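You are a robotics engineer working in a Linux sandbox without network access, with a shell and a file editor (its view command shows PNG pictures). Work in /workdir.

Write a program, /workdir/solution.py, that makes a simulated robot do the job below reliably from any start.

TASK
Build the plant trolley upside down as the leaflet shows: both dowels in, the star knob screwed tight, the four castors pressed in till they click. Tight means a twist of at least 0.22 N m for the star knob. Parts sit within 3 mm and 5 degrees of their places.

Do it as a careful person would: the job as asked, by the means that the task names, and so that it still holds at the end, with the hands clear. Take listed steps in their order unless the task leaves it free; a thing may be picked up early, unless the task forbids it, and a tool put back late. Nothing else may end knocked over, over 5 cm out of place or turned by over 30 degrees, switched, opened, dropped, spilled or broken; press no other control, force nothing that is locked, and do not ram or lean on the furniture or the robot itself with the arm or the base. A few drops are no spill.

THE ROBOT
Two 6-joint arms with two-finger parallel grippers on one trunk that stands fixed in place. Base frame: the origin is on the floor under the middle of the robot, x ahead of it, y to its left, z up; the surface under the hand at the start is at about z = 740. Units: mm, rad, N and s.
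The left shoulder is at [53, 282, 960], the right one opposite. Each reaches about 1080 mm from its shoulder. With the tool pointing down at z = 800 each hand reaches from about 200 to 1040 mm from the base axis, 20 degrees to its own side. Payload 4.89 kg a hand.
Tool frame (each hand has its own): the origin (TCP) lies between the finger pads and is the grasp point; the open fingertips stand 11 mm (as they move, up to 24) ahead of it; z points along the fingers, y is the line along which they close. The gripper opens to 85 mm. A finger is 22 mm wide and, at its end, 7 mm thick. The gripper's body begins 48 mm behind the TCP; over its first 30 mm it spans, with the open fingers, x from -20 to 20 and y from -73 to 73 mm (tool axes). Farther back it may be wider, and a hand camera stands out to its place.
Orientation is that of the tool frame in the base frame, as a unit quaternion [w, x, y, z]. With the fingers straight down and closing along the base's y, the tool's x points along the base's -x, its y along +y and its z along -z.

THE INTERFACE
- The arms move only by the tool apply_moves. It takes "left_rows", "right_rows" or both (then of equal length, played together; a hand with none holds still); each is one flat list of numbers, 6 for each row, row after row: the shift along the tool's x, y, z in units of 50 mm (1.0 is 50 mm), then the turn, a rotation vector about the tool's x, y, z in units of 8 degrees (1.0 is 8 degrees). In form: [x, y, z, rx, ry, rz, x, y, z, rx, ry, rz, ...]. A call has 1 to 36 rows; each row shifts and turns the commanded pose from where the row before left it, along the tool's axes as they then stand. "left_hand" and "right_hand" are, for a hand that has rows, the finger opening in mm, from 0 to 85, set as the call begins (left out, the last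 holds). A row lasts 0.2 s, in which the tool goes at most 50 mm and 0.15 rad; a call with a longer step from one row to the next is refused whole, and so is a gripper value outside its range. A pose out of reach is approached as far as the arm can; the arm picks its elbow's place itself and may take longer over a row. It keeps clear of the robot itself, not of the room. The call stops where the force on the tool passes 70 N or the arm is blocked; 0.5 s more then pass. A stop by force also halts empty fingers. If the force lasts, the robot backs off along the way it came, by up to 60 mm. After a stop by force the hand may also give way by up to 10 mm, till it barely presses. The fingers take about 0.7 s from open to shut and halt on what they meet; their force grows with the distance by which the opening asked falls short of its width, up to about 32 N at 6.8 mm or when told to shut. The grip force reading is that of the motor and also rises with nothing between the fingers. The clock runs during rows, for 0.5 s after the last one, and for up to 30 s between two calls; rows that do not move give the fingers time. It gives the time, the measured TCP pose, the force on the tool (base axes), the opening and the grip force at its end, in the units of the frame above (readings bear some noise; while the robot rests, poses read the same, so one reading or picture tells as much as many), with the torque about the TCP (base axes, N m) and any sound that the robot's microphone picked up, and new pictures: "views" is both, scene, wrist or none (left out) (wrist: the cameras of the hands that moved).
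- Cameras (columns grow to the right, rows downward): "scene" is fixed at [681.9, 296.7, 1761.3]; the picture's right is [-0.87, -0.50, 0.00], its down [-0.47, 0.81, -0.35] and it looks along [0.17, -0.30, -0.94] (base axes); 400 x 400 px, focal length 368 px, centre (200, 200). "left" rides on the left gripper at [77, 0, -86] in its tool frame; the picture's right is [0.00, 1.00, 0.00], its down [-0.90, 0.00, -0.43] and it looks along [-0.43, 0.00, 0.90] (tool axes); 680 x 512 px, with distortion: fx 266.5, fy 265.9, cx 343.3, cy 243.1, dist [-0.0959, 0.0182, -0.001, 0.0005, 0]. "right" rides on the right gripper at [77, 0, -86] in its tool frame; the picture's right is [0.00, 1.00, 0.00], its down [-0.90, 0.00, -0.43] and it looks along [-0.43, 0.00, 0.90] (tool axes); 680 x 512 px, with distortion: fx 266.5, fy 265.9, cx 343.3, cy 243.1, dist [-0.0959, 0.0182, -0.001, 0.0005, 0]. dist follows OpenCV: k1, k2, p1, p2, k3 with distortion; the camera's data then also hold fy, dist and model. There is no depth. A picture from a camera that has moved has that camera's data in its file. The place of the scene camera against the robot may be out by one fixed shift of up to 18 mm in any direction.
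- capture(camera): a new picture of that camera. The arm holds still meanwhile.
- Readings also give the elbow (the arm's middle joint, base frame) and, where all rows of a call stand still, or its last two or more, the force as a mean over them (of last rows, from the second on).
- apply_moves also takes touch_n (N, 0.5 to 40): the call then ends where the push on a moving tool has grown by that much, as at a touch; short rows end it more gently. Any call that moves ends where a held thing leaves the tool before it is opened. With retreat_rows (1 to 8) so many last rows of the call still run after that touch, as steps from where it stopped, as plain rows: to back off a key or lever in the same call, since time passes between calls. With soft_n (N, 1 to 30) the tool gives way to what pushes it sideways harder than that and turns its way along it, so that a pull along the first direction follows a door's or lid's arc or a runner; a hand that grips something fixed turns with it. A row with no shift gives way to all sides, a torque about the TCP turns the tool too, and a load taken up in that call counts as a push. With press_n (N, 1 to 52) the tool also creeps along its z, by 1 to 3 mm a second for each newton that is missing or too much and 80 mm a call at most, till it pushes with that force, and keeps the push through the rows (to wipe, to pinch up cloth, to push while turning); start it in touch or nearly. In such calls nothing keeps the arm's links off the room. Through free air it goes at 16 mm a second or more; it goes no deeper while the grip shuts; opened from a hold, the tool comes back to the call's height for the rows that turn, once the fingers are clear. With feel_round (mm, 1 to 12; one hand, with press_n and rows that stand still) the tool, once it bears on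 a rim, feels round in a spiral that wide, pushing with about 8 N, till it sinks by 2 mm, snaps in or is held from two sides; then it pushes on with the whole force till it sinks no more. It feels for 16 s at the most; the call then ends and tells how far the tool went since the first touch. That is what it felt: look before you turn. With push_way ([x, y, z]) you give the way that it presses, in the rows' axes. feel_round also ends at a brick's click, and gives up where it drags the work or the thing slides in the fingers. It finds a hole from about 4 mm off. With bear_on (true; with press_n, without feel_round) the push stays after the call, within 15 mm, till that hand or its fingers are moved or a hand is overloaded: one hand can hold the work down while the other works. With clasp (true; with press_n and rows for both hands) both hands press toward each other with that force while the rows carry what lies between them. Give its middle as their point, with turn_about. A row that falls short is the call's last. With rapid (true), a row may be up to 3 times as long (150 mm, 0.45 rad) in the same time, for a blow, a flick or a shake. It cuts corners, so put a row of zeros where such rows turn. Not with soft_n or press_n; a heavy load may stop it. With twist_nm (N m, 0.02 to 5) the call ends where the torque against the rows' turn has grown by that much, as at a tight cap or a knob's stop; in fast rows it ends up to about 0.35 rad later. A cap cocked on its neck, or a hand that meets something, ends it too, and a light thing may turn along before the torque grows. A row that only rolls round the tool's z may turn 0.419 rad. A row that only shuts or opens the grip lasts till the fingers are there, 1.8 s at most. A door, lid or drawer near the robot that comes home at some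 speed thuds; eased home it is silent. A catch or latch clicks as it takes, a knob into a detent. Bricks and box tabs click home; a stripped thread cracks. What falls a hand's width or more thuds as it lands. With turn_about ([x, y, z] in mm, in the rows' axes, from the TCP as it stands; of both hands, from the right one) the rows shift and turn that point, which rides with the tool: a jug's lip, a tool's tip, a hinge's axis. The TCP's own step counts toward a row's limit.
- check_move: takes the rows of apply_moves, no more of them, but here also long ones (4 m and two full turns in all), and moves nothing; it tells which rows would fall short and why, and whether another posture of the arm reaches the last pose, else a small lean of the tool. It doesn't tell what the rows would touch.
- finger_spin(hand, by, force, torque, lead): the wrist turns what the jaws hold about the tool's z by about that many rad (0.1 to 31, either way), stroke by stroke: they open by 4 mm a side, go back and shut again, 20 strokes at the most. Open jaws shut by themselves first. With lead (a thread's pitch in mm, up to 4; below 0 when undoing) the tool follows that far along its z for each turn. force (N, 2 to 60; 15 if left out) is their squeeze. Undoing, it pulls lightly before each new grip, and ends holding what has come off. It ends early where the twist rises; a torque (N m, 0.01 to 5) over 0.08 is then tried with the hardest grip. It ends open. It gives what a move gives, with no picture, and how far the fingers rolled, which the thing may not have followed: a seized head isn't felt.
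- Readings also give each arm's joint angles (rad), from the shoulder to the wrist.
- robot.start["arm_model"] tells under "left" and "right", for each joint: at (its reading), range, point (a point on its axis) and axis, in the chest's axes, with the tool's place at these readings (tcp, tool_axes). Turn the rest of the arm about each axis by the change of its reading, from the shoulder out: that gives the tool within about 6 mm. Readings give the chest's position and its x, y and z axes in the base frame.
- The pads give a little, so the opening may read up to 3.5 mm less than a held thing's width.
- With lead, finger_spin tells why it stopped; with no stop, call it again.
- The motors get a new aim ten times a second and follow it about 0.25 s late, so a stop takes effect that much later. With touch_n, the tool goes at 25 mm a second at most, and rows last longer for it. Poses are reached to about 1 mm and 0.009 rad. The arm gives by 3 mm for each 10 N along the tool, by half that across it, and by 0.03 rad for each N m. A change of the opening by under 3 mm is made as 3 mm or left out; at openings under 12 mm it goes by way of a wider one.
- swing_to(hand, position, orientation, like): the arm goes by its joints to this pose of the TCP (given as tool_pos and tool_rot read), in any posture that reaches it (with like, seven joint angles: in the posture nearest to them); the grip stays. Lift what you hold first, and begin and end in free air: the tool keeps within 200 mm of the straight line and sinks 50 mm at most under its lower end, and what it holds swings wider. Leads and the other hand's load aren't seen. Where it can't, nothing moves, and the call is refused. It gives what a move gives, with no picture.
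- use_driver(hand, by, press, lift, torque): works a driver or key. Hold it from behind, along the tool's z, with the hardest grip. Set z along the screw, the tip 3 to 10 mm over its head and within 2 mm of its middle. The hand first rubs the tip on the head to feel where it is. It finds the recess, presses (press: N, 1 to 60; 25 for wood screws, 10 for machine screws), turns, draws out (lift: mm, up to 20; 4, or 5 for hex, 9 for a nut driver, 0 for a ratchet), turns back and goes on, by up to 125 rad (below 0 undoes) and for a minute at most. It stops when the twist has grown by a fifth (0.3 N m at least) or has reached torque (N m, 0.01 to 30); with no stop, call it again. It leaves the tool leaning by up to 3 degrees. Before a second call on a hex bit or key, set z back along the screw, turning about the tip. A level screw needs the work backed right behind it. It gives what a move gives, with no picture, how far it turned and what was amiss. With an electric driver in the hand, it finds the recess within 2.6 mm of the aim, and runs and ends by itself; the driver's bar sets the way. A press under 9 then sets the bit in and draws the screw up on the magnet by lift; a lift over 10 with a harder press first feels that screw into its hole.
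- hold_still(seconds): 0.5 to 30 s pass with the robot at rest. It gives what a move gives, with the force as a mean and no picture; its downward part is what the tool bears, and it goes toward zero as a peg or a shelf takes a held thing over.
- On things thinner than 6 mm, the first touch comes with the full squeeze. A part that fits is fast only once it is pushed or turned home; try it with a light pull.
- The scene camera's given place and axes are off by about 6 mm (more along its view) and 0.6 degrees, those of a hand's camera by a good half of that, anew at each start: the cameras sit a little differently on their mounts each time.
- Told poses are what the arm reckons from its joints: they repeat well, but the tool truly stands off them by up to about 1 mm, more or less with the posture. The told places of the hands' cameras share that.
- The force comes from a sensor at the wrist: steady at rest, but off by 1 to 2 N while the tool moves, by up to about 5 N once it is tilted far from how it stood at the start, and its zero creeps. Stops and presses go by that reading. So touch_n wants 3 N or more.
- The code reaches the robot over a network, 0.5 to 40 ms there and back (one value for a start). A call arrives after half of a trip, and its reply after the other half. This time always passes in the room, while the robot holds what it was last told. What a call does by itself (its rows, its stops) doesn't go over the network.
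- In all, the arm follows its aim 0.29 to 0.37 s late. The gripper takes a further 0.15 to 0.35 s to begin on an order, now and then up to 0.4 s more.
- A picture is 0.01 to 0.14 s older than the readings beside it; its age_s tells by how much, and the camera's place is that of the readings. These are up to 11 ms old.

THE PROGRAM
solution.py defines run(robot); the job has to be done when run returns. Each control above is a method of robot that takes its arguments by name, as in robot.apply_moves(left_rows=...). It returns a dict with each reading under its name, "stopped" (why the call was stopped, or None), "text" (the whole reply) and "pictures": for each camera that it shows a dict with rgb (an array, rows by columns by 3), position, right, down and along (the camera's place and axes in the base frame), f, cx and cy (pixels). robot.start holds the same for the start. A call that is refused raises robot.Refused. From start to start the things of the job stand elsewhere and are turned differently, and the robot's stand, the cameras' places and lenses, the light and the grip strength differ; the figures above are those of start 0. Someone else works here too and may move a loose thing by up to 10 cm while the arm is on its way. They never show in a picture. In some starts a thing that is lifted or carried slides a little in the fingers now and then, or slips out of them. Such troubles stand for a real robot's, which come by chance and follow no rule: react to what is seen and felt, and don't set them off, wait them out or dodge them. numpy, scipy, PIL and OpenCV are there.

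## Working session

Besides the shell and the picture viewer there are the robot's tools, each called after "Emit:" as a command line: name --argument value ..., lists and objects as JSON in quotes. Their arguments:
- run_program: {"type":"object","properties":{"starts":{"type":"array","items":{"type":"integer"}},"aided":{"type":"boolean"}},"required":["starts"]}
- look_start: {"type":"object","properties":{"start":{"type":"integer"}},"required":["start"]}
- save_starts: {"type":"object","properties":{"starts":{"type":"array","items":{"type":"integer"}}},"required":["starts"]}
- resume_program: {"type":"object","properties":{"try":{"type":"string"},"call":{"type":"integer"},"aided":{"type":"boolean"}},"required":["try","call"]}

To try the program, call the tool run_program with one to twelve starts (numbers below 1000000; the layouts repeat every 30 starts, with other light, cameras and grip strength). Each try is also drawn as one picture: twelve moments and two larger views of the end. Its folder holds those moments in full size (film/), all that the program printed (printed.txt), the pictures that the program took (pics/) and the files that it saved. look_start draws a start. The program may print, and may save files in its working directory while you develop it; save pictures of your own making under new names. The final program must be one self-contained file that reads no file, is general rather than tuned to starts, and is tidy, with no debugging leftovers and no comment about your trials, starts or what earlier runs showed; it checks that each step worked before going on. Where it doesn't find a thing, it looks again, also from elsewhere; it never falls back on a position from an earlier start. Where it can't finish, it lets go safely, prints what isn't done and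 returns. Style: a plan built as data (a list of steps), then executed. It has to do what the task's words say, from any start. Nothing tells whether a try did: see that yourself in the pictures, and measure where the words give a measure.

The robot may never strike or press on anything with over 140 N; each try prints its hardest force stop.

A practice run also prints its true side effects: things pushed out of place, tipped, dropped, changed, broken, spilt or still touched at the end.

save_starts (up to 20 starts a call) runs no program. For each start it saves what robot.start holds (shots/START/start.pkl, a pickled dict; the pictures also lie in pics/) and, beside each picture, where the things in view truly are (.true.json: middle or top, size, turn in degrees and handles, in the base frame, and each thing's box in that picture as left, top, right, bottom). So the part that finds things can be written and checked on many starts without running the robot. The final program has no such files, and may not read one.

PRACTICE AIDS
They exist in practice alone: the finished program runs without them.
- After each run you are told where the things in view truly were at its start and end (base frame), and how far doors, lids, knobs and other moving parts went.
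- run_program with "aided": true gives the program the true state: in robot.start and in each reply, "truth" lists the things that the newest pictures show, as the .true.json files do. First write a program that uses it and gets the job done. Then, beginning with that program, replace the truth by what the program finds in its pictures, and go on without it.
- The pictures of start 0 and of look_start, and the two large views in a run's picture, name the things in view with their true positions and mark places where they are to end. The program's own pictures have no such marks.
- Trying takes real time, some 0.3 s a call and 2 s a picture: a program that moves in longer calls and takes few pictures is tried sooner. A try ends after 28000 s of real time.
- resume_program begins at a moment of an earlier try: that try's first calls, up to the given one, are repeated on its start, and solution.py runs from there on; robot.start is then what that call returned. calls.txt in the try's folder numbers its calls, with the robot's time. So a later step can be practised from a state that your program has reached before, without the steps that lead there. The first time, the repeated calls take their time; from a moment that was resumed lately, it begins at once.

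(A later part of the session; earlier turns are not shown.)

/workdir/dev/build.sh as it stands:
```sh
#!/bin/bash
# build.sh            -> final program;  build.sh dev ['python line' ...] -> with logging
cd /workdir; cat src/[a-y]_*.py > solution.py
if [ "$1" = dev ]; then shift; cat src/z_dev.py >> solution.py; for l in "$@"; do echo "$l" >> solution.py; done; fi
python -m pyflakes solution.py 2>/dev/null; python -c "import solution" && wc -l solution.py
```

```bash
cd /workdir; cat src/h_cell.py
```

```text
# ------------------------------------------------------------------ the cell

STIFFNESS = 1.6     # N for each mm that a hand is told to go beyond what it bears on
MISSED = 4.5        # a part that bears so far above its place has missed the hole


class Cell:
    """The two arms, what is known of the table, and the skills that the plan is carried out with."""

    def __init__(self, robot, wanted):
        self.arms = [Arm(robot, side) for side in ("left", "right")]
        self.floor = Floor()
        self.deck, self.loose = None, []
        self.missing = [(kind, None) for kind in wanted]    # with the place where each was last
        self.failures = []

    @property
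    def fitted(self):
        return [self.deck, *self.deck.riders] if self.deck else []

    @property
    def things(self):
        return self.fitted + self.loose

    def part(self, kind):
        return next(thing for thing in self.fitted if thing.kind is kind)

    # ---- moving through free air

    def travel(self, arm, goal, jaws=None):
        """To the goal or as near as the arm reaches, no higher over things than needed.

        An empty hand stops above the goal if things may be in the way there.
        """
        self.floor.furnish([thing for thing in self.things if thing is not arm.load])
        points = hand_points(round(max(arm.gap, jaws or 0)))
        if arm.load:
            points = np.vstack([points, carry(arm.hold, arm.load.shape.points)])
        if arm.deviation() > 1:
            arm.aim = arm.pose
        way = arm.route(goal)
        lifts = np.maximum(self.floor.depth(self.floor.shunned, carry(way, points)) + 10, 0)
        order = np.arange(len(way))
        lifts = (lifts - 6 * np.maximum(np.abs(order[:, None] - order) - 1, 0)).max(1)
        high = arm.drawn_in(np.array([raised(pose, lift) for pose, lift in zip(way, lifts)]))
        clearance = 0 if arm.load else max(self.floor.depth(self.floor.feared, carry(way[-1], points)) + 6, 0)
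        arm.move(*high, raised(way[-1], clearance), jaws=jaws)
        if arm.stopped:
            raise Trouble(f"the {arm.side} arm met something on its way")
        arm.trim(1.3)

    def park(self, arm):
        point = arm.shoulder + [560, 40 * np.sign(arm.shoulder[1]), 70]
        if norm(place(arm.aim) - point) > 20:
            self.travel(arm, shift(point) @ arm.facing(point, 30, 20))

    def make_room_for(self, arm):
        for other in self.arms:
            if other is not arm:
                self.park(other)

    # ---- finding things

    def look_at(self, arm, point, angle, distance):
        """A picture of the point from so far off, with the hand leaning toward it from one side."""
        self.make_room_for(arm)
        self.travel(arm, shift(point) @ arm.facing(point, angle, 32) @ shift(-15, 0, -distance), jaws=None if arm.load else 85)
        return arm.look()

    def look_round(self, arm, point, distance=150):
        return [self.look_at(arm, point, angle, distance + extra) for angle, extra in ((25, 40), (70, 0))]

    def find_deck(self):
        """Its pose, roughly. Of the octagon's eight ways round, the holes tell the right one."""
        for (ahead, aside), arm in product(((800, 130), (850, 400), (600, 0)), self.arms):
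            point = np.array([ahead, aside * np.sign(arm.shoulder[1]), TABLE])
            view = self.look_at(arm, point, 25, 260)
            seat_camera(view)
            found = search(DECK, DECK.rests, [view], point, (400, 450), [], tries=4)
            if found:
                decks = [Thing(DECK, DECK.levelled(found.pose) @ turn(yaw * UP)) for yaw in range(0, 360, 45)]
                for deck in decks:
                    fit([(deck, view)], {deck: [4, 4, 4, 0.05, 0.05, 2]})
                return max(decks, key=lambda deck: deck.support)
        raise Trouble("the deck is nowhere to be seen")

    def calibrate(self):
        """Finds the deck, and fits each camera's mount on it and on the pads."""
        self.deck = deck = self.find_deck()
        for arm in self.arms:
            for back in (30, 0, 70):
                views = self.look_round(arm, deck.at - back * ALONG, 80 + back)
                seat_camera(views[0])
                fit([(thing, view) for view in views for thing in (deck, view.hand)], {deck: [8, 8, 8, 0.01, 0.01, 4]},
                    windows=(12, 9, 6, 4, 3, 2, 2), mount_slack=[2, 2, 2, 0.4, 0.4, 0.4])
                if min(deck.support, views[0].hand.support) > 0.65:
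                    break
            if deck.support < 0.5:
                raise Trouble(f"the {arm.side} camera does not show the deck clearly")

    def follow_deck(self):
        """Finds the deck anew, with what is on it. It is taken to have turned as little as may be."""
        deck, arm = self.deck, min(self.arms, key=lambda arm: arm.load is not None)
        last, results = deck.pose, []
        views = self.look_round(arm, deck.at, 200)
        for _, hunch in [(0, last)] + hunches(DECK, DECK.rests, views, deck.at, (250, 250), [])[:3]:
            yaw = wrap(bearing(hunch[:3, 0]) - bearing(last[:3, 0]), 45)
            deck.pose = shift((place(hunch) - place(last)) * [1, 1, 0]) @ last @ turn(yaw * UP)
            fit([(deck, view) for view in views], {deck: [8, 8, 2, 0.02, 0.02, 5]}, self.things, (12, 9, 6, 4, 3, 2, 2))
            results.append((deck.support, deck.pose))
        support, pose = max(results, key=lambda result: result[0])
        deck.pose = pose if support > 0.5 else last

    def survey(self, farther_out=0):
        """Looks over the table for the missing parts, and maps it."""
        deck, views = self.deck, []
        for arm in reversed(self.arms):
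            side = np.sign(arm.shoulder[1]) * ACROSS
            middle = deck.at + farther_out * side
            views.append(self.look_at(arm, middle + 40 * ALONG + 100 * side, 45, 170))
            views += self.look_round(arm, middle - 70 * ALONG + 290 * side)
            views.append(self.look_at(arm, middle - 260 * ALONG + 60 * side, 25, 200))
        for any_rest in (False, True):
            self.take_stock(views, deck.at - 120 * ALONG, (300, 560), any_rest)
        self.floor.survey(views, self.things, deck)

    def take_stock(self, views, centre, reach, any_rest=True):
        for entry in list(self.missing):
            kind = entry[0]
            thing = search(kind, [*kind.rests, *kind.leanings] if any_rest else kind.rests[:1], views, centre, reach, self.things)
            if thing:
                self.missing = [other for other in self.missing if other is not entry]
                self.loose.append(thing)

    def lose(self, thing):
        self.loose.remove(thing)
        self.missing.append((thing.kind, thing.at))

    def loose_parts(self, kind):
        """The loose parts of a kind. What went missing is looked for where it was last, then everywhere."""
        for last in [last for _, last in self.missing if last is not None]:
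            point = np.r_[last[:2], self.deck.at[2]]
            for arm in sorted(self.arms, key=lambda arm: norm(arm.shoulder - point)):
                if any(other is last for _, other in self.missing):
                    self.take_stock(self.look_round(arm, point), point, (220, 220))
        self.missing = [(lost, None) for lost, _ in self.missing]
        for farther_out in (0, -90, 110):
            if not any(thing.kind is kind for thing in self.loose):
                self.survey(farther_out)
        return [thing for thing in self.loose if thing.kind is kind]

    # ---- taking and leaving

    def grasp(self, transfer):
        arm, thing, grip = transfer.arm, transfer.thing, transfer.grip
        self.make_room_for(arm)
        thing.pose, views = transfer.start, []
        for back, up in ((60, 65), (0, 45)):
            tool = thing.pose @ grip.approach
            self.travel(arm, shift(up * UP - back * unit(tool[:3, 2] * [1, 1, 0])) @ tool, jaws=85)
            views.append(arm.look())
        start, surprise = thing.pose, mistaken(thing, views, [4] * 6, self.things)
        locate(thing, views, self.things)
        latest = Thing(thing.kind, thing.pose)
        fit([(latest, views[-1])], {latest: [0.5] * 6}, [other for other in self.things if other is not thing])
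        if min(thing.support, latest.support) < 0.4:
            thing.pose = start
            self.lose(thing)
            raise Trouble(f"the {thing.kind.name} is not where it was")
        tool = thing.pose @ grip.approach
        if surprise or not arm.reaches(tool):
            raise Trouble(f"the {thing.kind.name} does not lie as that grip needs it")
        self.failures.append(tool)
        arm.move(raised(tool, 32), jaws=grip.opening)
        arm.trim()
        arm.move(raised(tool, 6), step=4, touch_n=8, rest=0)
        if not arm.stopped:
            arm.move(tool, step=3, touch_n=8)
        if norm(place(arm.pose) - place(tool)) > 2.5:
            self.withdraw(arm)
            raise Trouble(f"the hand met something above the {thing.kind.name}")
        arm.move(wait=2, jaws=0)
        if not -3.5 < arm.gap - grip.width < (2 if transfer.final else 5):
            self.let_go(arm, grip)
            self.lose(thing)
            raise Trouble(f"the fingers did not get the {thing.kind.name} as meant")
        self.failures.pop()
        error = inverse(arm.pose) @ tool
        arm.hold = shift(place(error) * [1, 0, 1]) @ turn(turn_of(error) * ACROSS) @ inverse(grip.tool)
        arm.load, arm.grip = thing, grip

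    def holds_fast(self, arm):
        """Tries with a light pull whether the held part is fast to the work."""
        level = raised(arm.aim, arm.push)
        arm.move(level)
        idle = arm.force[2]
        arm.move(raised(level, 4), step=4)
        pull = idle - arm.force[2]
        arm.move(level, step=4)
        return pull > 3

    def withdraw(self, arm, height=50):
        arm.move(*arm.drawn_in(np.array([raised(arm.pose, height * share) for share in (0.5, 1)])), step=20)

    def let_go(self, arm, grip):
        arm.load = None
        arm.move(arm.aim @ shift(-20 * UP), wait=4, jaws=grip.opening, step=10, rest=0)
        self.withdraw(arm, 35)

    def check_hold(self, arm, view):
        """Sees whether the held thing has slid in the fingers."""
        thing, slack = arm.load, [4, 0.2, 4, 0.1, 5, 0.15]
        mistaken(thing, [view], slack, [])
        held = thing.pose
        for _ in range(2):
            refine(thing, [view], slack, [])
        slid, support = thing.pose, thing.support
        thing.pose = held
        refine(thing, [view], [0.5, 0.2, 0.5, 0.1, 0.3, 0.15], [])
        if support > max(thing.support + 0.06, 0.4):
            thing.pose, thing.support = slid, support
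        arm.hold = inverse(arm.pose) @ thing.pose

    def lower(self, arm, tool, feels=2):
        """Straight down till the load bears, feeling for the hole if that is early. Returns how far short it ends."""
        def short():
            return place(arm.pose)[2] - place(tool)[2]

        arm.move(raised(tool, -3), step=3, touch_n=5)
        for _ in range(feels):
            if short() > MISSED:
                before = short()
                arm.move(raised(arm.aim, -2), step=2, rest=0)
                arm.move(rest=5, press_n=8, feel_round=4, push_way=(-UP @ arm.aim[:3, :3]).tolist())
                arm.aim = raised(arm.pose, 0 if arm.stopped else -8 / STIFFNESS)
                if short() > before - 3:
                    break
                if short() > MISSED:
                    arm.move(raised(arm.aim, -short() - 3), step=3, touch_n=5)
        return short()

    def set_down(self, arm):
        """Lowers the held thing till it bears on something, and lets go."""
        thing = arm.load
        self.lower(arm, raised(arm.aim, TABLE - thing.at[2]), feels=0)
        arm.ease()
        thing.pose = thing.kind.levelled(thing.pose)
        self.let_go(arm, arm.grip)

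    def lay_down(self, arm, pose):
        self.travel(arm, raised(pose, 22) @ inverse(arm.hold))
        self.check_hold(arm, arm.look())
        if not arm.holds_askew and arm.reaches(pose @ inverse(arm.hold)):
            arm.move(raised(pose, 22) @ inverse(arm.hold))
        self.set_down(arm)

    def put_away(self, arm):
        """Lays the held thing on the bare table, with as little turning of the hand as may be."""
        self.withdraw(arm, 30)
        poses = resting_poses(arm.load.kind, self.floor, self.arms)
        tools = poses @ inverse(arm.hold)
        costs = effort(arm, arm.grip.opening, tools, self.floor) + np.abs(tools - arm.aim)[:, :3, :3].sum((1, 2)) / 5
        if not np.isfinite(costs).any():
            raise Trouble(f"there is no clear place for the {arm.load.kind.name}")
        self.lay_down(arm, poses[costs.argmin()])

    def recover(self):
        """After trouble: puts down what is still held, notes what was dropped and lifts the hands."""
        for arm in self.arms:
            for put_down in (self.put_away, self.set_down):
                try:
                    if arm.load:
                        put_down(arm)
                except Trouble as trouble:
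                    print(trouble)
            while arm.dropped:
                self.lose(arm.dropped.pop())
                self.withdraw(arm, 30)

    # ---- fitting

    def offer(self, arm, step, work, seat):
        """Brings the held part into its place, seat being its pose in the work's axes, without force."""
        def tool(height):
            return raised(work.pose @ seat @ inverse(arm.hold), height)

        def look():
            view = arm.look()
            self.check_hold(arm, view)
            if arm.holds_askew:
                raise Trouble(f"the {arm.load.kind.name} has slid too far in the fingers")
            refine(self.deck, [view], [3, 3, 1, 0.01, 0.01, 2.6], self.things)
            if work is not self.deck:
                refine(work, [view], [0.3, 0.3, 0.05, 0.01, 0.01, 0.2], self.things)
            return self.deck.support

        for _ in range(3):
            self.travel(arm, shift(-45 * unit(tool(0)[:3, 2] * [1, 1, 0])) @ tool(step.entry + 25))
            if look() < 0.4:
                self.follow_deck()
                continue
            self.travel(arm, tool(step.entry + 8))
            look()
            if not arm.reaches(tool(0)):
                break
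            arm.move(tool(step.entry + 4))
            arm.trim()
            short = self.lower(arm, tool(step.rest))
            if short <= MISSED:
                return
            self.withdraw(arm, step.entry + 20 - short)
        raise Trouble(f"the {arm.load.kind.name} does not go in")

    def press(self, arm, force, until=None):
        """Pushes straight down with up to so much force, or till the sound until is heard, and eases off."""
        arm.heard = ""
        for share in (0.8, 1, 1):
            more = share * force / STIFFNESS - arm.push
            if more > 1.5 and not (until and until in arm.heard):
                arm.move(raised(arm.aim, -more), step=4)
        arm.ease()

    def push_home(self, arm, home):
        self.press(arm, 12)

    def click_in(self, arm, home):
        self.press(arm, 33, until="snap")
        if "snap" not in arm.heard and not self.holds_fast(arm):
            raise Trouble(f"the {arm.load.kind.name} did not click")

    def screw_tight(self, arm, home, pitch=1.25):
        """Turns the held knob clockwise, stroke by stroke, till it pries the jaws apart or holds the wrist back.

        Either takes about 0.5 N m. Each stroke begins with the hand as it grips the knob in the pose home.
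        """
        knob, grip, stroke = arm.load, arm.grip, arm.load.kind.stroke
        axis, start = knob.at, raised(arm.aim, arm.push)

        def arc(first, last, push=0.0):
            return [raised(turn_about(axis, -angle * UP) @ start, -push - angle * pitch / 360)
                    for angle in np.linspace(first, last, 1 + int(np.ceil(abs(last - first) / 7.5)))[1:]]

        def turned(pose):
            return -turn_of(pose @ inverse(start))[2]

        if not self.holds_fast(arm):
            arm.move(*arc(0, stroke, push=4))
            if not self.holds_fast(arm):
                arm.move(*arc(stroke, 0, push=-6))
                raise Trouble("the thread did not take")
        start = shift(knob.at - place(home)) @ home @ grip.tool
        arm.load, snug = None, arm.gap
        for _ in range(60):
            arm.move(*arc(turned(arm.aim), 0), wait=5, jaws=grip.opening)
            arm.trim(1.2)
            arm.move(*arc(0, stroke), wait=5, jaws=0, twist_nm=0.45)
            snug = min(snug, arm.gap)
            if arm.gap < grip.width - 4:
                break
            angle, lags, signs = turned(arm.pose) if arm.stopped else stroke, [], 0
            while angle < stroke + 5 and (lags or arm.stopped or snug + 0.6 < arm.gap):
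                arm.move(*arc(angle, angle + 2.5))
                angle += 2.5
                lags.append(angle - turned(arm.pose))
                signs = signs + 1 if arm.gap > snug + 0.25 or lags[-1] > lags[0] + 1.2 else 0
                if signs == 2:
                    arm.move(*arc(angle, angle - 1))
                    knob.pose = arm.pose @ inverse(grip.tool)
                    return
            start = raised(start, -stroke * pitch / 360)
        self.let_go(arm, grip)
        raise Trouble("the star knob does not come tight")

    def confirm(self, arm, step, thing, work, seat):
        """Lets go and sees that the part sits in its place. If it was felt to be fast, only its height is in doubt."""
        self.let_go(arm, arm.grip)
        views = []
        for back in (0, 60):
            self.travel(arm, shift(-back * unit(arm.aim[:3, 2] * [1, 1, 0])) @ arm.aim, jaws=85)
            views.append(arm.look())
        refine(self.deck, views, [2, 2, 1, 0.01, 0.01, 2.6], self.things)
        locate(thing, views, self.things)
        foot = shift(thing.kind.foot)
        error = inverse(work.pose @ seat @ foot) @ thing.pose @ foot
        aside, above = norm(place(error)[:2]), place(error)[2]
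        askew = norm(turn_of(error)) if len(thing.kind.yaws) == 2 else tilt_of(error)
        if step.rest:
            if thing.support > 0.55 and above > 4:
                raise Trouble(f"the {thing.kind.name} stands {above:.1f} mm above its place")
        elif thing.support < 0.4:
            self.lose(thing)
            raise Trouble(f"the {thing.kind.name} is not seen in its place")
        elif max(aside, above) > 2.8 or askew > 4.5:
            raise Trouble(f"the {thing.kind.name} sits {max(aside, above):.1f} mm and {askew:.0f} degrees off its place")
        thing.pose = work.pose @ seat @ foot @ turn(bearing(error[:3, 0]) * UP) @ inverse(foot)
        self.loose.remove(thing)
        self.deck.take_on(thing)

    def fit_part(self, step, onto, spot):
        self.failures = []
        for _ in range(16):
            try:
                things, work = self.loose_parts(step.kind), self.part(onto)
                if not things:
                    break
                goal = work.pose @ shift(spot) @ turn(step.yaw * UP)
                there = [thing for thing in things if norm(thing.at - place(goal)) < thing.shape.radius + 10]
                transfer = best_transfer(self.arms, there or things, goal, self.floor, self.things, self.failures)
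                if not transfer:
                    self.lose((there or things)[0])
                    raise Trouble(f"no hand reaches the {step.kind.name}")
                arm, seat = transfer.arm, inverse(work.pose) @ transfer.end
                self.grasp(transfer)
                if not (there and step.rest and self.holds_fast(arm)):
                    arm.move(raised(arm.aim, 20), step=8, rest=0)
                    if not transfer.final:
                        self.lay_down(arm, transfer.end)
                        continue
                    self.offer(arm, step, work, seat)
                step.fasten(self, arm, work.pose @ seat)
                return self.confirm(arm, step, transfer.thing, work, seat)
            except Trouble as trouble:
                print(f"{step.name}: {trouble}")
                self.recover()
        raise Trouble(f"no {step.kind.name} was found that could be fitted")

    def carry_out(self, step):
        """Fills the step's places, the farthest first."""
        for onto, spot in sorted(step.places, key=lambda entry: -norm((self.part(entry[0]).pose @ shift(entry[1]))[:2, 3])):
            self.fit_part(step, onto, spot)
```

```bash
cd /workdir; dev/build.sh dev 'DROPS.update({"dowel":1,"lower batten":1,"upper batten":1,"star knob":1,"castor":2})' 'CHANCE=0.55'; cat dev/lg.sh; ls runs | tail -8
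```

```text
1571 solution.py
#!/bin/bash
# lg.sh run pattern before after
grep -v " work d" /workdir/runs/$1/dev.txt | sed -e 's/the force on the tool changed.*/TOUCH/' -e 's/er\[[^]]*\] //' -e 's/ play 20.0//' -e 's/; the commanded.*//' | cut -c1-${5:-190} | grep -m${6:-1} -B$3 -A$4 -E "$2"
028_start24
028_start25
029_start24
029_start26
029_start27
029_start28
029_start29
029_start30
```

Emit:
run_program --starts '[28,30,24,20]' --aided true

```text
start 28: the program ran to its end; ended at 1202 s after 537 calls; force stops 0; side effects: none; picture: runs/030_start28/film.png
truly, at the start (base frame, mm): lower batten middle [935.0, 302.0, 774.0], turned 0.0 degrees; upper batten middle [935.0, 388.0, 774.0], turned 0.0 degrees; locating dowel middle [840.0, 230.0, 768.0], turned -90.0 degrees; locating dowel middle [900.0, 230.0, 768.0], turned -90.0 degrees; star knob middle [850.0, -130.0, 766.0], turned 0.0 degrees; stem castor middle [845.0, -224.0, 790.0], turned -90.0 degrees; stem castor middle [845.0, -309.0, 790.0], turned -90.0 degrees; stem castor middle [925.0, -224.0, 790.0], turned -90.0 degrees; stem castor middle [925.0, -309.0, 790.0], turned -90.0 degrees
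truly, at the end (base frame, mm): lower batten middle [966.0, 40.0, 779.0], turned -92.0 degrees; upper batten middle [966.0, 40.0, 779.0], turned -2.0 degrees; locating dowel middle [963.0, -20.0, 773.0], turned -105.0 degrees; star knob middle [965.0, 40.0, 799.0], turned -7.0 degrees; stem castor middle [1073.0, 32.0, 806.0], turned -32.0 degrees; stem castor middle [961.0, -68.0, 806.0], turned -98.0 degrees; stem castor middle [874.0, 44.0, 806.0], turned -1.0 degrees; stem castor middle [964.0, 135.0, 806.0], turned -138.0 degrees; seat cover middle [962.0, -519.0, 798.0], its own corners [[832.0, -636.0, 799.0], [1080.0, -641.0, 799.0], [1087.0, -409.0, 799.0], [839.0, -404.0, 799.0]], 100% lying open; stool seat board middle [960.0, -520.0, 789.0], turned 0.0 degrees
truly, parts that move: island right top drawer slides from 0 (shut) to 351 (open) mm: 0 at the start, 0 to 0 on the way, 0 at the end
put in the dowels: PRACTICE DROP of the dowel near [936.5 134.5 807.1]
lay the lower batten over stud and dowels: PRACTICE DROP of the lower batten near [963.6 118.9 824.5]
lay the lower batten over stud and dowels: the lower batten slipped out of the fingers
lay the lower batten over stud and dowels: the lower batten slipped out of the fingers
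lay the upper batten across it: PRACTICE DROP of the upper batten near [932.4 404.3 792.3]
press in the castors: PRACTICE DROP of the castor near [926.  -94.6 844.7]
press in the castors: PRACTICE DROP of the castor near [ 844.3 -313.3  823.5]
press in the castors: the hand met something above the castor
press in the castors: the castor is not where it was
calls 537 views 109 cpu 191

start 30: the program ran to its end; ended at 1260 s after 543 calls; force stops 0; side effects: none; picture: runs/030_start30/film.png
truly, at the start (base frame, mm): lower batten middle [935.0, 302.0, 774.0], turned 0.0 degrees; upper batten middle [935.0, 388.0, 774.0], turned 0.0 degrees; locating dowel middle [840.0, 230.0, 768.0], turned -90.0 degrees; locating dowel middle [900.0, 230.0, 768.0], turned -90.0 degrees; star knob middle [850.0, -130.0, 766.0], turned 0.0 degrees; stem castor middle [845.0, -224.0, 790.0], turned -90.0 degrees; stem castor middle [845.0, -309.0, 790.0], turned -90.0 degrees; stem castor middle [925.0, -224.0, 790.0], turned -90.0 degrees; stem castor middle [925.0, -309.0, 790.0], turned -90.0 degrees
truly, at the end (base frame, mm): lower batten middle [964.0, 42.0, 779.0], turned -91.0 degrees; upper batten middle [964.0, 42.0, 779.0], turned -1.0 degrees; locating dowel middle [964.0, -19.0, 773.0], turned -105.0 degrees; star knob middle [964.0, 41.0, 799.0], turned -4.0 degrees; stem castor middle [858.0, 38.0, 806.0], turned -141.0 degrees; stem castor middle [1071.0, 35.0, 806.0], turned -31.0 degrees; stem castor middle [959.0, 136.0, 806.0], turned -135.0 degrees; stem castor middle [957.0, -65.0, 806.0], turned -129.0 degrees; seat cover middle [962.0, -519.0, 798.0], its own corners [[832.0, -636.0, 799.0], [1080.0, -641.0, 799.0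], [1087.0, -409.0, 799.0], [839.0, -404.0, 799.0]], 100% lying open; stool seat board middle [960.0, -520.0, 789.0], turned 0.0 degrees
truly, parts that move: island right top drawer slides from 0 (shut) to 351 (open) mm: 0 at the start, 0 to 0 on the way, 0 at the end
put in the dowels: PRACTICE DROP of the dowel near [899.6 230.  790.9]
lay the lower batten over stud and dowels: PRACTICE DROP of the lower batten near [963.  101.7 829.1]
lay the upper batten across it: PRACTICE DROP of the upper batten near [921.8  73.2 827.2]
press in the castors: PRACTICE DROP of the castor near [ 903.1 -143.7  834.5]
press in the castors: the castor does not go in
press in the castors: the castor does not lie as that grip needs it
calls 543 views 103 cpu 170

start 24: the program ran to its end; ended at 1059 s after 496 calls; force stops 0; side effects: none; picture: runs/030_start24/film.png
truly, at the start (base frame, mm): lower batten middle [935.0, 302.0, 774.0], turned 0.0 degrees; upper batten middle [935.0, 388.0, 774.0], turned 0.0 degrees; locating dowel middle [840.0, 230.0, 768.0], turned -90.0 degrees; locating dowel middle [900.0, 230.0, 768.0], turned -90.0 degrees; star knob middle [850.0, -130.0, 766.0], turned 0.0 degrees; stem castor middle [845.0, -224.0, 790.0], turned -90.0 degrees; stem castor middle [845.0, -309.0, 790.0], turned -90.0 degrees; stem castor middle [925.0, -224.0, 790.0], turned -90.0 degrees; stem castor middle [925.0, -309.0, 790.0], turned -90.0 degrees
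truly, at the end (base frame, mm): lower batten middle [965.0, 40.0, 779.0], turned -92.0 degrees; upper batten middle [965.0, 40.0, 779.0], turned -2.0 degrees; locating dowel middle [967.0, 100.0, 773.0], turned -101.0 degrees; locating dowel middle [963.0, -20.0, 773.0], turned -127.0 degrees; star knob middle [965.0, 40.0, 799.0], turned -22.0 degrees; stem castor middle [1066.0, 44.0, 806.0], turned 88.0 degrees; stem castor middle [867.0, 36.0, 806.0], turned -77.0 degrees; stem castor middle [963.0, 134.0, 806.0], turned -137.0 degrees; stem castor middle [961.0, -68.0, 806.0], turned -96.0 degrees; seat cover middle [962.0, -519.0, 798.0], its own corners [[832.0, -636.0, 799.0], [1080.0, -641.0, 799.0], [1087.0, -409.0, 799.0], [839.0, -404.0, 799.0]], 100% lying open; stool seat board middle [960.0, -520.0, 789.0], turned 0.0 degrees
truly, parts that move: island right top drawer slides from 0 (shut) to 351 (open) mm: 0 at the start, 0 to 0 on the way, 0 at the end
put in the dowels: PRACTICE DROP of the dowel near [932.   12.8 806.7]
lay the lower batten over stud and dowels: PRACTICE DROP of the lower batten near [931.9 287.1 792.6]
lay the upper batten across it: PRACTICE DROP of the upper batten near [932.2 403.9 791.7]
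press in the castors: PRACTICE DROP of the castor near [1034.9   55.3  869.9]
press in the castors: the castor stands 367.9 mm above its place
press in the castors: PRACTICE DROP of the castor near [665.1 144.2 792.9]
calls 496 views 94 cpu 155

start 20: the program ran to its end; ended at 937 s after 420 calls; force stops 0; side effects: none; picture: runs/030_start20/film.png
truly, at the start (base frame, mm): lower batten middle [935.0, 302.0, 774.0], turned 0.0 degrees; upper batten middle [935.0, 388.0, 774.0], turned 0.0 degrees; locating dowel middle [840.0, 230.0, 768.0], turned -90.0 degrees; locating dowel middle [900.0, 230.0, 768.0], turned -90.0 degrees; star knob middle [850.0, -130.0, 766.0], turned 0.0 degrees; stem castor middle [845.0, -224.0, 790.0], turned -90.0 degrees; stem castor middle [845.0, -309.0, 790.0], turned -90.0 degrees; stem castor middle [925.0, -224.0, 790.0], turned -90.0 degrees; stem castor middle [925.0, -309.0, 790.0], turned -90.0 degrees; seat cover middle [962.0, -519.0, 798.0], its own corners [[832.0, -636.0, 799.0], [1080.0, -641.0, 799.0], [1087.0, -409.0, 799.0], [839.0, -404.0, 799.0]], 100% lying open; stool seat board middle [960.0, -520.0, 789.0], turned 0.0 degrees
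truly, at the end (base frame, mm): lower batten middle [965.0, 40.0, 779.0], turned -93.0 degrees; upper batten middle [964.0, 39.0, 779.0], turned -2.0 degrees; locating dowel middle [967.0, 100.0, 773.0], turned -87.0 degrees; star knob middle [965.0, 40.0, 799.0], turned -6.0 degrees; stem castor middle [1071.0, 31.0, 806.0], turned -33.0 degrees; stem castor middle [866.0, 35.0, 806.0], turned -77.0 degrees; stem castor middle [963.0, 134.0, 806.0], turned -138.0 degrees; stem castor middle [959.0, -69.0, 806.0], turned -97.0 degrees; seat cover middle [962.0, -519.0, 798.0], its own corners [[832.0, -636.0, 799.0], [1080.0, -641.0, 799.0], [1087.0, -409.0, 799.0], [839.0, -404.0, 799.0]], 100% lying open; stool seat board middle [960.0, -520.0, 789.0], turned 0.0 degrees
truly, parts that move: island right top drawer slides from 0 (shut) to 351 (open) mm: 0 at the start, 0 to 0 on the way, 0 at the end
put in the dowels: PRACTICE DROP of the dowel near [839.4 229.1 786.7]
lay the upper batten across it: PRACTICE DROP of the upper batten near [931.6 403.2 791.6]
press in the castors: PRACTICE DROP of the castor near [ 924.2 -310.9  823.3]
calls 420 views 79 cpu 128
```

```bash
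cd /workdir; dev/lg.sh 030_start24 "stands 367" 25 40; echo; dev/lg.sh 030_start30 "does not go in" 25 25
```

```text
  [310 738s] l  p[962.2  48.5 813.3] e[ 0.6 -0.5  0.3] F[-2.  -1.3 -0.3] T[-0.08, -0.28, 0.08] gap 35.5 spare 46 roll 121  
  [311 739s] l  p[962.5  48.5 813.4] e[ 0.5 -0.7  0.4] F[ 1.  -2.1 -0.6] T[0.04, 0.56, 0.03] gap 35.5 spare 41 roll 118  
  [312 740s] l  p[962.9  48.6 813.4] e[ 0.6 -0.7  0.4] F[-0.8 -2.4 -0.3] T[-0.2, -0.41, 0.35] gap 35.5 spare 36 roll 115  
  [313 741s] l  p[963.1  48.8 813.2] e[ 0.4 -0.6  0.2] F[-0.2 -0.6 -0.5] T[0.01, -0.19, 0.12] gap 35.5 spare 30 roll 112  
  [314 743s] l  p[963.6  48.9 813.2] e[ 0.5 -0.6  0.2] F[-2.9 -0.9  1. ] T[0.28, 0.37, 0.19] gap 35.8 spare 23 roll 108  
  [315 744s] l  p[964.1  48.8 813.1] e[ 0.6 -0.7  0.1] F[ 0.9 -4.  -1. ] T[-0.24, -0.2, 0.7] gap 35.8 spare 17 roll 105  
  [316 745s] l  p[964.1  48.9 813.1] e[ 0.8 -0.6  0.1] F[-2.5 -0.1  1.7] T[-0.04, -0.04, -0.19] gap 35.8 spare 17 roll 105  
  v57 located star knob at [964.5  40.5 802.8] yaw -82.3 tilt 0.0 sup 0.81 | err [-0.5  0.5 -1.4] true yaw -22.0 tilt 0
done: screw the star knob tight
PLAN castor [ 844.9 -225.9  802.8] left cost 0.83 w 23 gc 0.1 askew 0 | az -90 lean 60 cam 0.9 spare 20 roll 126 -> [1073.7   29.8  817.8] az -33 lean 60 cam 0.9 spare 9 roll 168 
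  [323 757s] l jaws=85 p[ 846.8 -149.9  870.2] e[ 2.1 -1.2 -0.1] F[ 1.8 -0.2 -1.3]  gap 85.1 spare 54 roll 120  
  v59 located castor at [ 844.5 -225.2  802.5] yaw -89.8 tilt 0.0 sup 0.65 | err [-0.5  0.1 -0.6] true yaw -90.0 tilt 0
  [332 769s] l jaws=0 p[ 844.4 -207.8  804.3] e[-0.   0.2 -0.7] F[ 1.5 -0.4 -1.1]  gap 22.7 spare 22 roll 126  
press in the castors: PRACTICE DROP of the castor near [1034.9   55.3  869.9]
  [336 776s] l  p[1018.5   65.9  901.5] e[-1.7  1.4 -0.1] F[ 4.1  1.  -1.5]  gap 52.8 spare 64 roll 168  
PLAN castor [1062.3   40.7  799.1] left cost 5.44 w 39.5 play 20 gc 0.8 askew 0 | az -24 lean 50 cam 0.8 spare 13 roll 172 -> [632.5 155.  753.3] az -80 lean 50 cam 0.8 spare 387 roll 95 LAY
  v63 located castor at [1062.    40.5  799.7] yaw -84.6 tilt 90.0 sup 0.67 | err [-0.2  0.5 -1.3] true yaw -84.0 tilt 93
  [350 808s] l jaws=0 p[1052.5   44.2  810.2] e[-0.1 -0.6  1.8] F[2.3 1.  1.9]  gap 39.7 spare 14 roll 171  
  [352 810s] l  p[1052.2   44.1  813.2] e[-0.5 -0.7 -1. ] F[ 3.3  1.1 -1.5]  gap 39.7 spare 14 roll 171  
  [353 812s] l  p[1052.5   43.9  810.2] e[-0.1 -0.9 -0. ] F[ 3.5  1.2 -0.8]  gap 39.7 spare 13 roll 171  
  [354 814s] l  p[1052.4   44.1  809.8] e[-0.1 -0.7 16.1] F[-2.3  3.6 21.8]  gap 39.7 spare 15 roll 172  
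  [355 815s] l  p[1052.3   44.1  809.7] e[-0.2 -0.7 20.6] F[-4.   4.3 27. ]  gap 39.7 spare 15 roll 172  
  [358 819s] l  p[1052.3   44.4  813.6] e[-0.2 -0.4 -0.6] F[ 3.4  1.3 -1.6]  gap 39.7 spare 14 roll 171  
  [359 820s] l  p[1052.3   44.6  810.2] e[-0.2 -0.2  0. ] F[3.5 0.9 1. ]  gap 39.7 spare 14 roll 171  
  v65 located castor at [1062.    39.9  799.2] yaw -87.1 tilt 90.0 sup 0.65 | err [-0.2  0.5 -1.8] true yaw -87.0 tilt 93
press in the castors: the castor stands 367.9 mm above its place
PLAN castor [1062.    39.9  799.2] left cost 5.17 w 39.5 play 20 gc 0.8 askew 0 | az -32 lean 50 cam 0.8 spare 11 roll 165 -> [632.5 155.  753.3] az -85 lean 50 cam 0.8 spare 372 roll 87 LAY
  v67 located castor at [1062.    39.8  799.8] yaw -87.5 tilt 90.0 sup 0.68 | err [-0.2  0.5 -1.2] true yaw -87.0 tilt 93
  [375 846s] l jaws=0 p[1053.1   44.9  810.2] e[-0.1 -0.5  1.8] F[3.4 0.4 2.2]  gap 40.0 spare 12 roll 165  
  [377 849s] l  p[1053.2   44.7  814.2] e[-0.  -0.7  0. ] F[ 3.1  0.9 -1.5]  gap 40.0 spare 12 roll 165  
  [378 850s] l  p[1053.1   44.9  810.9] e[-0.2 -0.4  0.7] F[ 3.2  0.9 -1.5]  gap 40.0 spare 12 roll 165  
press in the castors: PRACTICE DROP of the castor near [665.1 144.2 792.9]
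PLAN castor [709.6  57.6 750.5] left cost 1.76 w 39.5 gc 0.5 askew 0 | az -133 lean 38 cam -0.6 spare 122 roll -131 -> [1064.7   46.8  818. ] az -2 lean 52 cam 0.8 spare 9 roll -172 
  v71 located castor at [708.8  56.8 750.1] yaw 137.0 tilt 94.2 sup 0.75 | err [-0.5 -0.3 -2. ] true yaw 136.0 tilt 94
  [397 893s] l jaws=0 p[716.   64.8 764.3] e[0.3 0.5 0.5] F[-0.7 -0.3  0.8]  gap 39.7 spare 113 roll -134  
  v72 hold d[-1.  -0.1 -1.4  0.  -0.2 -0. ] castor at [1017.5   48.   858.8] yaw 87.4 tilt 0.2 sup 0.64 | err [-0.6 -0.2 -1.3] true yaw 88.0 tilt 1
  v73 hold d[-0.2  0.  -0.1  0.  -0.  -0. ] castor at [1064.6   47.8  841.1] yaw 87.5 tilt 0.2 sup 0.64 | err [-0.5  0.5 -1. ] true yaw 88.0 tilt 1
  [406 908s] l touch_n=5 p[1051.6   46.8  829.4] e[ 0.1 -0.4  1.6] F[3.3 1.6 3. ]  gap 39.7 spare 8 roll -171  
  [407 910s] l  p[1051.8   46.8  827.2] e[ 0.3 -0.4 14.3] F[-3.2  4.2 18.7]  gap 39.7 spare 8 roll -172  snap
  [408 912s] l  p[1051.9   46.8  827.4] e[ 0.4 -0.4  0.7] F[4.3 0.8 2.5]  gap 39.7 spare 7 roll -172  snap
  v75 located castor at [1065.    46.7  817.7] yaw 88.1 tilt 0.0 sup 0.67 | err [-1.1  0.4 -1.4] true yaw 88.0 tilt 0
PLAN castor [ 924.9 -225.8  802.7] right cost 0.35 w 23 gc 0.0 askew 0 | az 89 lean 50 cam 0.8 spare 65 roll -78 -> [959.9 132.5 817.8] az 43 lean 50 cam 0.8 spare 27 roll -165 
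  [415 926s] l jaws=None p[ 619.5  460.3 1026.7] e[-0.5  0.2 -3.4] F[0.9 1.3 0.9]  gap 84.8 spare 345 roll -147  
  v77 located castor at [ 924.9 -226.1  804.1] yaw -90.2 tilt 0.0 sup 0.78 | err [-0.1 -0.8  1. ] true yaw -90.0 tilt 0
  [426 943s] r jaws=0 p[ 924.8 -234.7  809. ] e[-0.   0.6  0.1] F[-0.1  0.4  1.6]  gap 22.7 spare 62 roll -77  
  v78 hold d[-3.   0.2  1.8 -0.   0.9 -0. ] castor at [926.6 102.  854.4] yaw -136.9 tilt 0.8 sup 0.76 | err [-0.6 -0.3  0.3] true yaw -137.0 tilt 0
  v79 hold d[ 0.1 -0.3  0.1  0.  -0.  -0.1] castor at [960.9 132.3 841.7] yaw -136.8 tilt 0.3 sup 0.78 | err [ 0.6 -1.1  0.6] true yaw -136.0 tilt 0
  [436 959s] r touch_n=5 p[954.5 125.6 829.4] e[-0.5 -0.5  1.9] F[ 0.1 -0.9  4.7]  gap 22.7 spare 25 roll -165  
  [437 961s] r  p[954.4 125.7 828. ] e[-0.6 -0.4 15.1] F[-2.4 -1.9 22.2]  gap 22.7 spare 26 roll -165  snap
  [438 963s] r  p[954.8 126.  828.3] e[-0.2 -0.1  0.8] F[ 0.7 -0.5  4.4]  gap 22.7 spare 25 roll -165  snap
  v81 located castor at [960.2 131.5 821.1] yaw -136.7 tilt 0.0 sup 0.76 | err [-0.1 -1.   2. ] true yaw -137.0 tilt 0
PLAN castor [ 925.1 -311.1  802.4] right cost 0.15 w 23 gc 0.0 askew 0 | az 89 lean 50 cam 0.8 spare 58 roll -70 -> [960.5 -71.4 819.1] az 83 lean 50 cam 0.8 spare 35 roll -103 
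  v83 located castor at [ 924.9 -311.4  804.3] yaw -90.1 tilt 0.0 sup 0.76 | err [-0.  -1.2  1.2] true yaw -90.0 tilt 0
  [454 989s] r jaws=0 p[ 924.5 -321.   809.2] e[-0.4 -0.4  0.1] F[ 0.1 -0.3  2.3]  gap 22.7 spare 54 roll -68  
  v84 hold d[-0.1 -0.1  0.3 -0.   0.  -0. ] castor at [ 955.3 -115.8  859.3] yaw -97.3 tilt 0.3 sup 0.72 | err [ 0.6 -0.6  1.2] true yaw -97.0 tilt 0
  v85 hold d[-0.2  0.  -0.1 -0.   0.  -0. ] castor at [960.8 -70.8 842.5] yaw -97.3 tilt 0.3 sup 0.69 | err [ 0.  -0.5  1.4] true yaw -97.0 tilt 0
  [463 1003s] r touch_n=5 p[959.5 -80.6 826.7] e[0. 0. 0.] F[-0.3 -0.3  3. ]  gap 22.7 spare 34 roll -102 TOUCH
  [464 1005s] r  p[959.2 -81.2 825.2] e[-0.4 -0.6 15. ] F[-7.5 -2.2 27.6]  gap 22.7 spare 36 roll -102  snap
  [465 1006s] r  p[960.  -80.9 825.1] e[ 0.4 -0.3  0.4] F[-1.6 -1.   4.5]  gap 22.7 spare 34 roll -102  snap
  v87 located castor at [960.7 -72.3 822.7] yaw -96.6 tilt 0.0 sup 0.77 | err [ 0.  -2.1  3.6] true yaw -96.0 tilt 0 <<<<
PLAN castor [ 845.1 -311.   802.9] right cost 0.07 w 23 gc 0.0 askew 0 | az 90 lean 50 cam 0.8 spare 134 roll -66 -> [867.9  33.2 819.1] az 103 lean 50 cam 0.8 spare 35 roll -83 
  v89 located castor at [ 845.  -311.1  803.8] yaw -90.3 tilt 0.0 sup 0.78 | err [ 0.  -0.9  0.7] true yaw -90.0 tilt 0
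  [479 1029s] r jaws=0 p[ 844.8 -319.9  808.9] e[-0.2  0.5  0.4] F[0.1 0.4 1.8]  gap 22.7 spare 135 roll -66  
  v90 hold d[ 0.1  0.2 -0.1  0.   0.  -0. ] castor at [877.8 -10.3 858.7] yaw -77.3 tilt 0.1 sup 0.73 | err [ 0.3 -0.1  0.6] true yaw -77.0 tilt 0
  v91 hold d[ 0.   0.1 -0.2  0.   0.  -0. ] castor at [868.7  33.5 841.8] yaw -77.2 tilt 0.1 sup 0.72 | err [ 0.2 -0.3  0.7] true yaw -77.0 tilt 0
  [487 1043s] r touch_n=5 p[870.   24.5 826.4] e[0. 0. 0.] F[-0.2 -0.1  2.6]  gap 22.7 spare 36 roll -84 TOUCH

PLAN castor [ 924.2 -227.8  803.1] right cost 0.40 w 23 gc 0.0 askew 0 | az 89 lean 50 cam 0.8 spare 66 roll -78 -> [955.7 133.4 820.5] az 45 lean 50 cam 0.8 spare 29 roll -163 
  [387 930s] l jaws=None p[ 618.5  459.5 1027.2] e[-1.5 -0.4 -2.9] F[-0.6 -1.5 -1.3]  gap 84.7 spare 364 roll 147  
  v72 located castor at [ 924.6 -226.3  802.7] yaw -89.9 tilt 0.0 sup 0.77 | err [-0.4 -1.1 -0.4] true yaw -90.0 tilt 0
  [398 953s] r jaws=0 p[ 924.5 -236.   807.4] e[-0.1 -0.5 -0.1] F[-1.6 -0.5 -1.8]  gap 22.9 spare 62 roll -76  
  v73 hold d[ 0.3  0.3 -0.   0.   0.   0. ] castor at [924.7 101.  861.2] yaw -135.3 tilt 0.2 sup 0.77 | err [ 0.4 -1.3  1.1] true yaw -135.0 tilt 0
  v74 hold d[ 0.   0.1 -0.4  0.   0.   0. ] castor at [958.5 132.1 843.3] yaw -135.3 tilt 0.2 sup 0.79 | err [ 0.1 -1.3  1.2] true yaw -135.0 tilt 0
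  [407 968s] r touch_n=5 p[949.9 125.8 825.8] e[0. 0. 0.] F[-1.7  1.1 -0.9]  gap 22.9 spare 30 roll -164 TOUCH
  [408 970s] r  p[949.6 126.  823.8] e[-0.3  0.2 14.6] F[-4.9 -0.8 20. ]  gap 22.9 spare 31 roll -163  snap
  [409 971s] r  p[950.  126.3 824.1] e[0.1 0.5 0.8] F[ 0.7  1.5 -0.5]  gap 22.9 spare 30 roll -163  snap
  v76 located castor at [957.1 132.5 820. ] yaw -135.3 tilt 0.0 sup 0.78 | err [-0.3 -0.9  0.9] true yaw -135.0 tilt 0
PLAN castor [ 924.1 -312.4  803.3] right cost 0.14 w 23 gc 0.0 askew 0 | az 89 lean 50 cam 0.8 spare 57 roll -69 -> [961.7 -71.  819. ] az 80 lean 50 cam 0.8 spare 43 roll -108 
  v78 located castor at [ 924.6 -311.3  802.5] yaw -90.2 tilt 0.0 sup 0.74 | err [-0.4 -1.  -0.6] true yaw -90.0 tilt 0
  [425 998s] r jaws=0 p[ 924.9 -321.2  807.6] e[ 0.3 -0.7  0.3] F[-2.2  0.8 -1.9]  gap 22.9 spare 54 roll -68  
  v79 hold d[-0.3  0.2  0.1 -0.  -0.   0. ] castor at [ 954.3 -115.9  858.7] yaw -100.1 tilt 0.1 sup 0.53 | err [-0.3 -5.7 15.6] true yaw -99.0 tilt 41 <<<<
  v80 hold d[-0.2 -0.1 -0.  -0.  -0.  -0. ] castor at [961.3 -70.  839.9] yaw -100.6 tilt 0.2 sup 0.52 | err [-0.2 -5.8 15.8] true yaw -100.0 tilt 41 <<<<
  [434 1012s] r touch_n=5 p[959.5 -79.4 834.4] e[0. 0. 0.] F[-1.1  0.7 -0.3]  gap 22.9 spare 43 roll -108 TOUCH
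  [436 1029s] r press_n=8 p[959.4 -79.2 833.3] e[-0.1  0.2  0.9] F[-3.2  0.6  4.9]  gap 23.3 spare 47 roll -109  
  v81 hold d[ 1.8  0.1  0.2 -0.   2.9  0.1] castor at [ 952.8 -112.7  859.8] yaw -100.6 tilt 3.0 sup 0.52 | err [-0.7 -6.8 13.8] true yaw -98.0 tilt 56 <<<<
  v82 hold d[ 0.1  0.2 -0.  -0.   0.   0. ] castor at [960.7 -70.  840.3] yaw -100.9 tilt 0.4 sup 0.52 | err [-0.9 -5.7 14.2] true yaw -99.0 tilt 53 <<<<
  [445 1042s] r touch_n=5 p[959.  -81.1 833.7] e[0. 0. 0.] F[-2.1  0.7 -1.1]  gap 23.3 spare 43 roll -108 TOUCH
  [447 1060s] r press_n=8 p[958.8 -80.5 833.4] e[-0.2  0.6  1.8] F[-2.1 -1.1  4.6]  gap 23.3 spare 46 roll -110  
  v83 hold d[ 0.2 -0.1  0.1 -0.   0.  -0. ] castor at [ 952.9 -113.8  858.2] yaw -100.3 tilt 0.4 sup 0.52 | err [-0.6 -5.6 14.1] true yaw -97.0 tilt 55 <<<<
  v84 hold d[ 0.  -0.1  0.  -0.   0.  -0. ] castor at [960.6 -70.1 840.8] yaw -100.4 tilt 0.4 sup 0.52 | err [-0.9 -5.8 13.7] true yaw -97.0 tilt 55 <<<<
  [456 1073s] r touch_n=5 p[957.8 -80.9 833.4] e[0. 0. 0.] F[-2.  -0.1 -0.7]  gap 23.3 spare 45 roll -109 TOUCH
  [458 1091s] r press_n=8 p[957.9 -80.9 832.9] e[ 0.1 -0.   1.6] F[-2.1  0.3  6.5]  gap 23.3 spare 45 roll -108  
press in the castors: the castor does not go in
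  [461 1098s] r jaws=None p[ 632.3 -146.9  795. ] e[-1.3  1.8  2.9] F[ 2.  -1.7 -0.4]  gap 22.9 spare 134 roll -143  
  v85 hold d[0.8 0.3 4.9 0.  6.4 0. ] castor at [ 632.7 -156.9  778.7] yaw 78.6 tilt 95.9 sup 0.53 | err [ 3.3 12.1 -1.2] true yaw -99.0 tilt 46 <<<<
  [465 1104s] r touch_n=5 p[ 634.1 -144.6  778.8] e[0. 0. 0.] F[ 1.6 -2.   0. ]  gap 22.9 spare 114 roll -149 TOUCH
PLAN castor [ 632.6 -154.8  765.5] right cost 0.52 w 23 gc 0.0 askew 0 | az -100 lean 52 cam -0.8 spare 146 roll -141 -> [956.7 -67.9 817.7] az 54 lean 50 cam 0.8 spare 99 roll -143 
  v87 located castor at [ 629.1 -146.5  768.4] yaw 81.8 tilt 102.0 sup 0.45 | err [1.2 6.4 8.9] true yaw 103.0 tilt 101 <<<<
  [477 1123s] r jaws=0 p[ 629.8 -140.7  776.5] e[-0.2 -0.8  0. ] F[ 1.5 -2.1  1.6]  gap 23.7 spare 150 roll -140  
  v88 hold d[ 2.6 -0.3  9.2 -0.   0.9 -0. ] castor at [935.9 -97.9 853.3] yaw -125.8 tilt 1.0 sup 0.61 | err [-0.7 -0.9  1.3] true yaw -130.0 tilt 2
  v89 hold d[ 0.  -0.1  0.1 -0.  -0.   0. ] castor at [956.4 -68.  840.5] yaw -125.6 tilt 0.1 sup 0.62 | err [-1.3 -0.2  1.4] true yaw -129.0 tilt 2
  [486 1139s] r touch_n=5 p[946.2 -82.7 843.4] e[0. 0. 0.] F[-1.9 -0.2 -1. ]  gap 23.7 spare 107 roll -142 TOUCH
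  [488 1145s] r press_n=8 p[944.9 -81.5 830.1] e[0. 0. 0.] F[-2.5  0.1 -1.7]  gap 23.3 spare 107 roll -143 it sank and bears again, or is held from two sides
  [489 1147s] r  p[944.6 -82.  827.8] e[-0.3 -0.5 14.2] F[-6.4 -1.9 22.1]  gap 23.3 spare 109 roll -143  snap
  [490 1149s] r  p[945.1 -81.6 828.2] e[ 0.2 -0.1  0.9] F[-2.  -0.3  2.4]  gap 23.3 spare 108 roll -143  snap
  v91 located castor at [955.8 -67.6 819.5] yaw -129.6 tilt 0.0 sup 0.77 | err [ 0.2 -0.9  0.4] true yaw -129.0 tilt 0
PLAN castor [ 923.3 -174.8  768.6] right cost 4.52 w 67.5 play 20 gc 0.9 askew 3 | az -161 lean 0 cam 0.0 spare 41 roll -95 -> [720.    0.  753.3] az 73 lean 48 cam 0.7 spare 271 roll -127 L
  v93 MISTAKEN -> castor at [ 923.  -175.   772.1] yaw -64.0 tilt 100.9 sup 0.38 | err [ 0.  -2.4  0.4] true yaw -64.0 tilt 102
  v93 located castor at [ 923.  -175.   771.8] yaw -64.8 tilt 101.0 sup 0.81 | err [-0.1 -2.3  0.2] true yaw -64.0 tilt 102
press in the castors: the castor does not lie as that grip needs it
PLAN castor [ 923.  -175.   771.8] right cost 4.49 w 67.5 play 20 gc 1.3 askew 4 | az 91 lean 0 cam -0.0 spare 41 roll 89 -> [717.5 100.  759.8] az -29 lean 57 cam 0.8 spare 144 roll 119 LAY
  v95 located castor at [ 922.8 -173.2  770.5] yaw -63.7 tilt 100.9 sup 0.64 | err [-0.2 -0.9 -1. ] true yaw -64.0 tilt 102
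  [508 1186s] r jaws=0 p[ 908.7 -176.5  789.5] e[-0.3 -0.4  4.5] F[0.8 0.7 7.5]  gap 67.3 spare 39 roll 91  
  v96 hold d[-0.9  0.2 -0.  -0.   0.2 -0. ] castor at [716.9  99.8 780.6] yaw 61.7 tilt 102.0 sup 0.63 | err [ 0.2 -0.7  0.1] true yaw 62.0 tilt 105
  [513 1196s] r touch_n=5 p[698.8  95.2 770.4] e[0. 0. 0.] F[-1.2 -1.1  0.5]  gap 67.3 spare 143 roll 119 TOUCH
PLAN castor [718.5 100.2 760.1] left cost 0.70 w 23 gc 0.1 askew 0 | az -120 lean 47 cam -0.7 spare 150 roll -128 -> [855.6  36.1 818. ] az 39 lean 55 cam 0.8 spare 100 roll -125 
  [516 1205s] r jaws=None p[ 623.2 -461.6 1029.4] e[ 3.2 -1.5 -0.7] F[ 0.7 -0.5  0.2]  gap 84.7 spare 339 roll 147  
  [519 1216s] l jaws=85 p[754.2 157.2 836.3] e[2.4 0.  0.9] F[-0.9 -0.4 -0.7]  gap 84.7 spare 120 roll -132  
```

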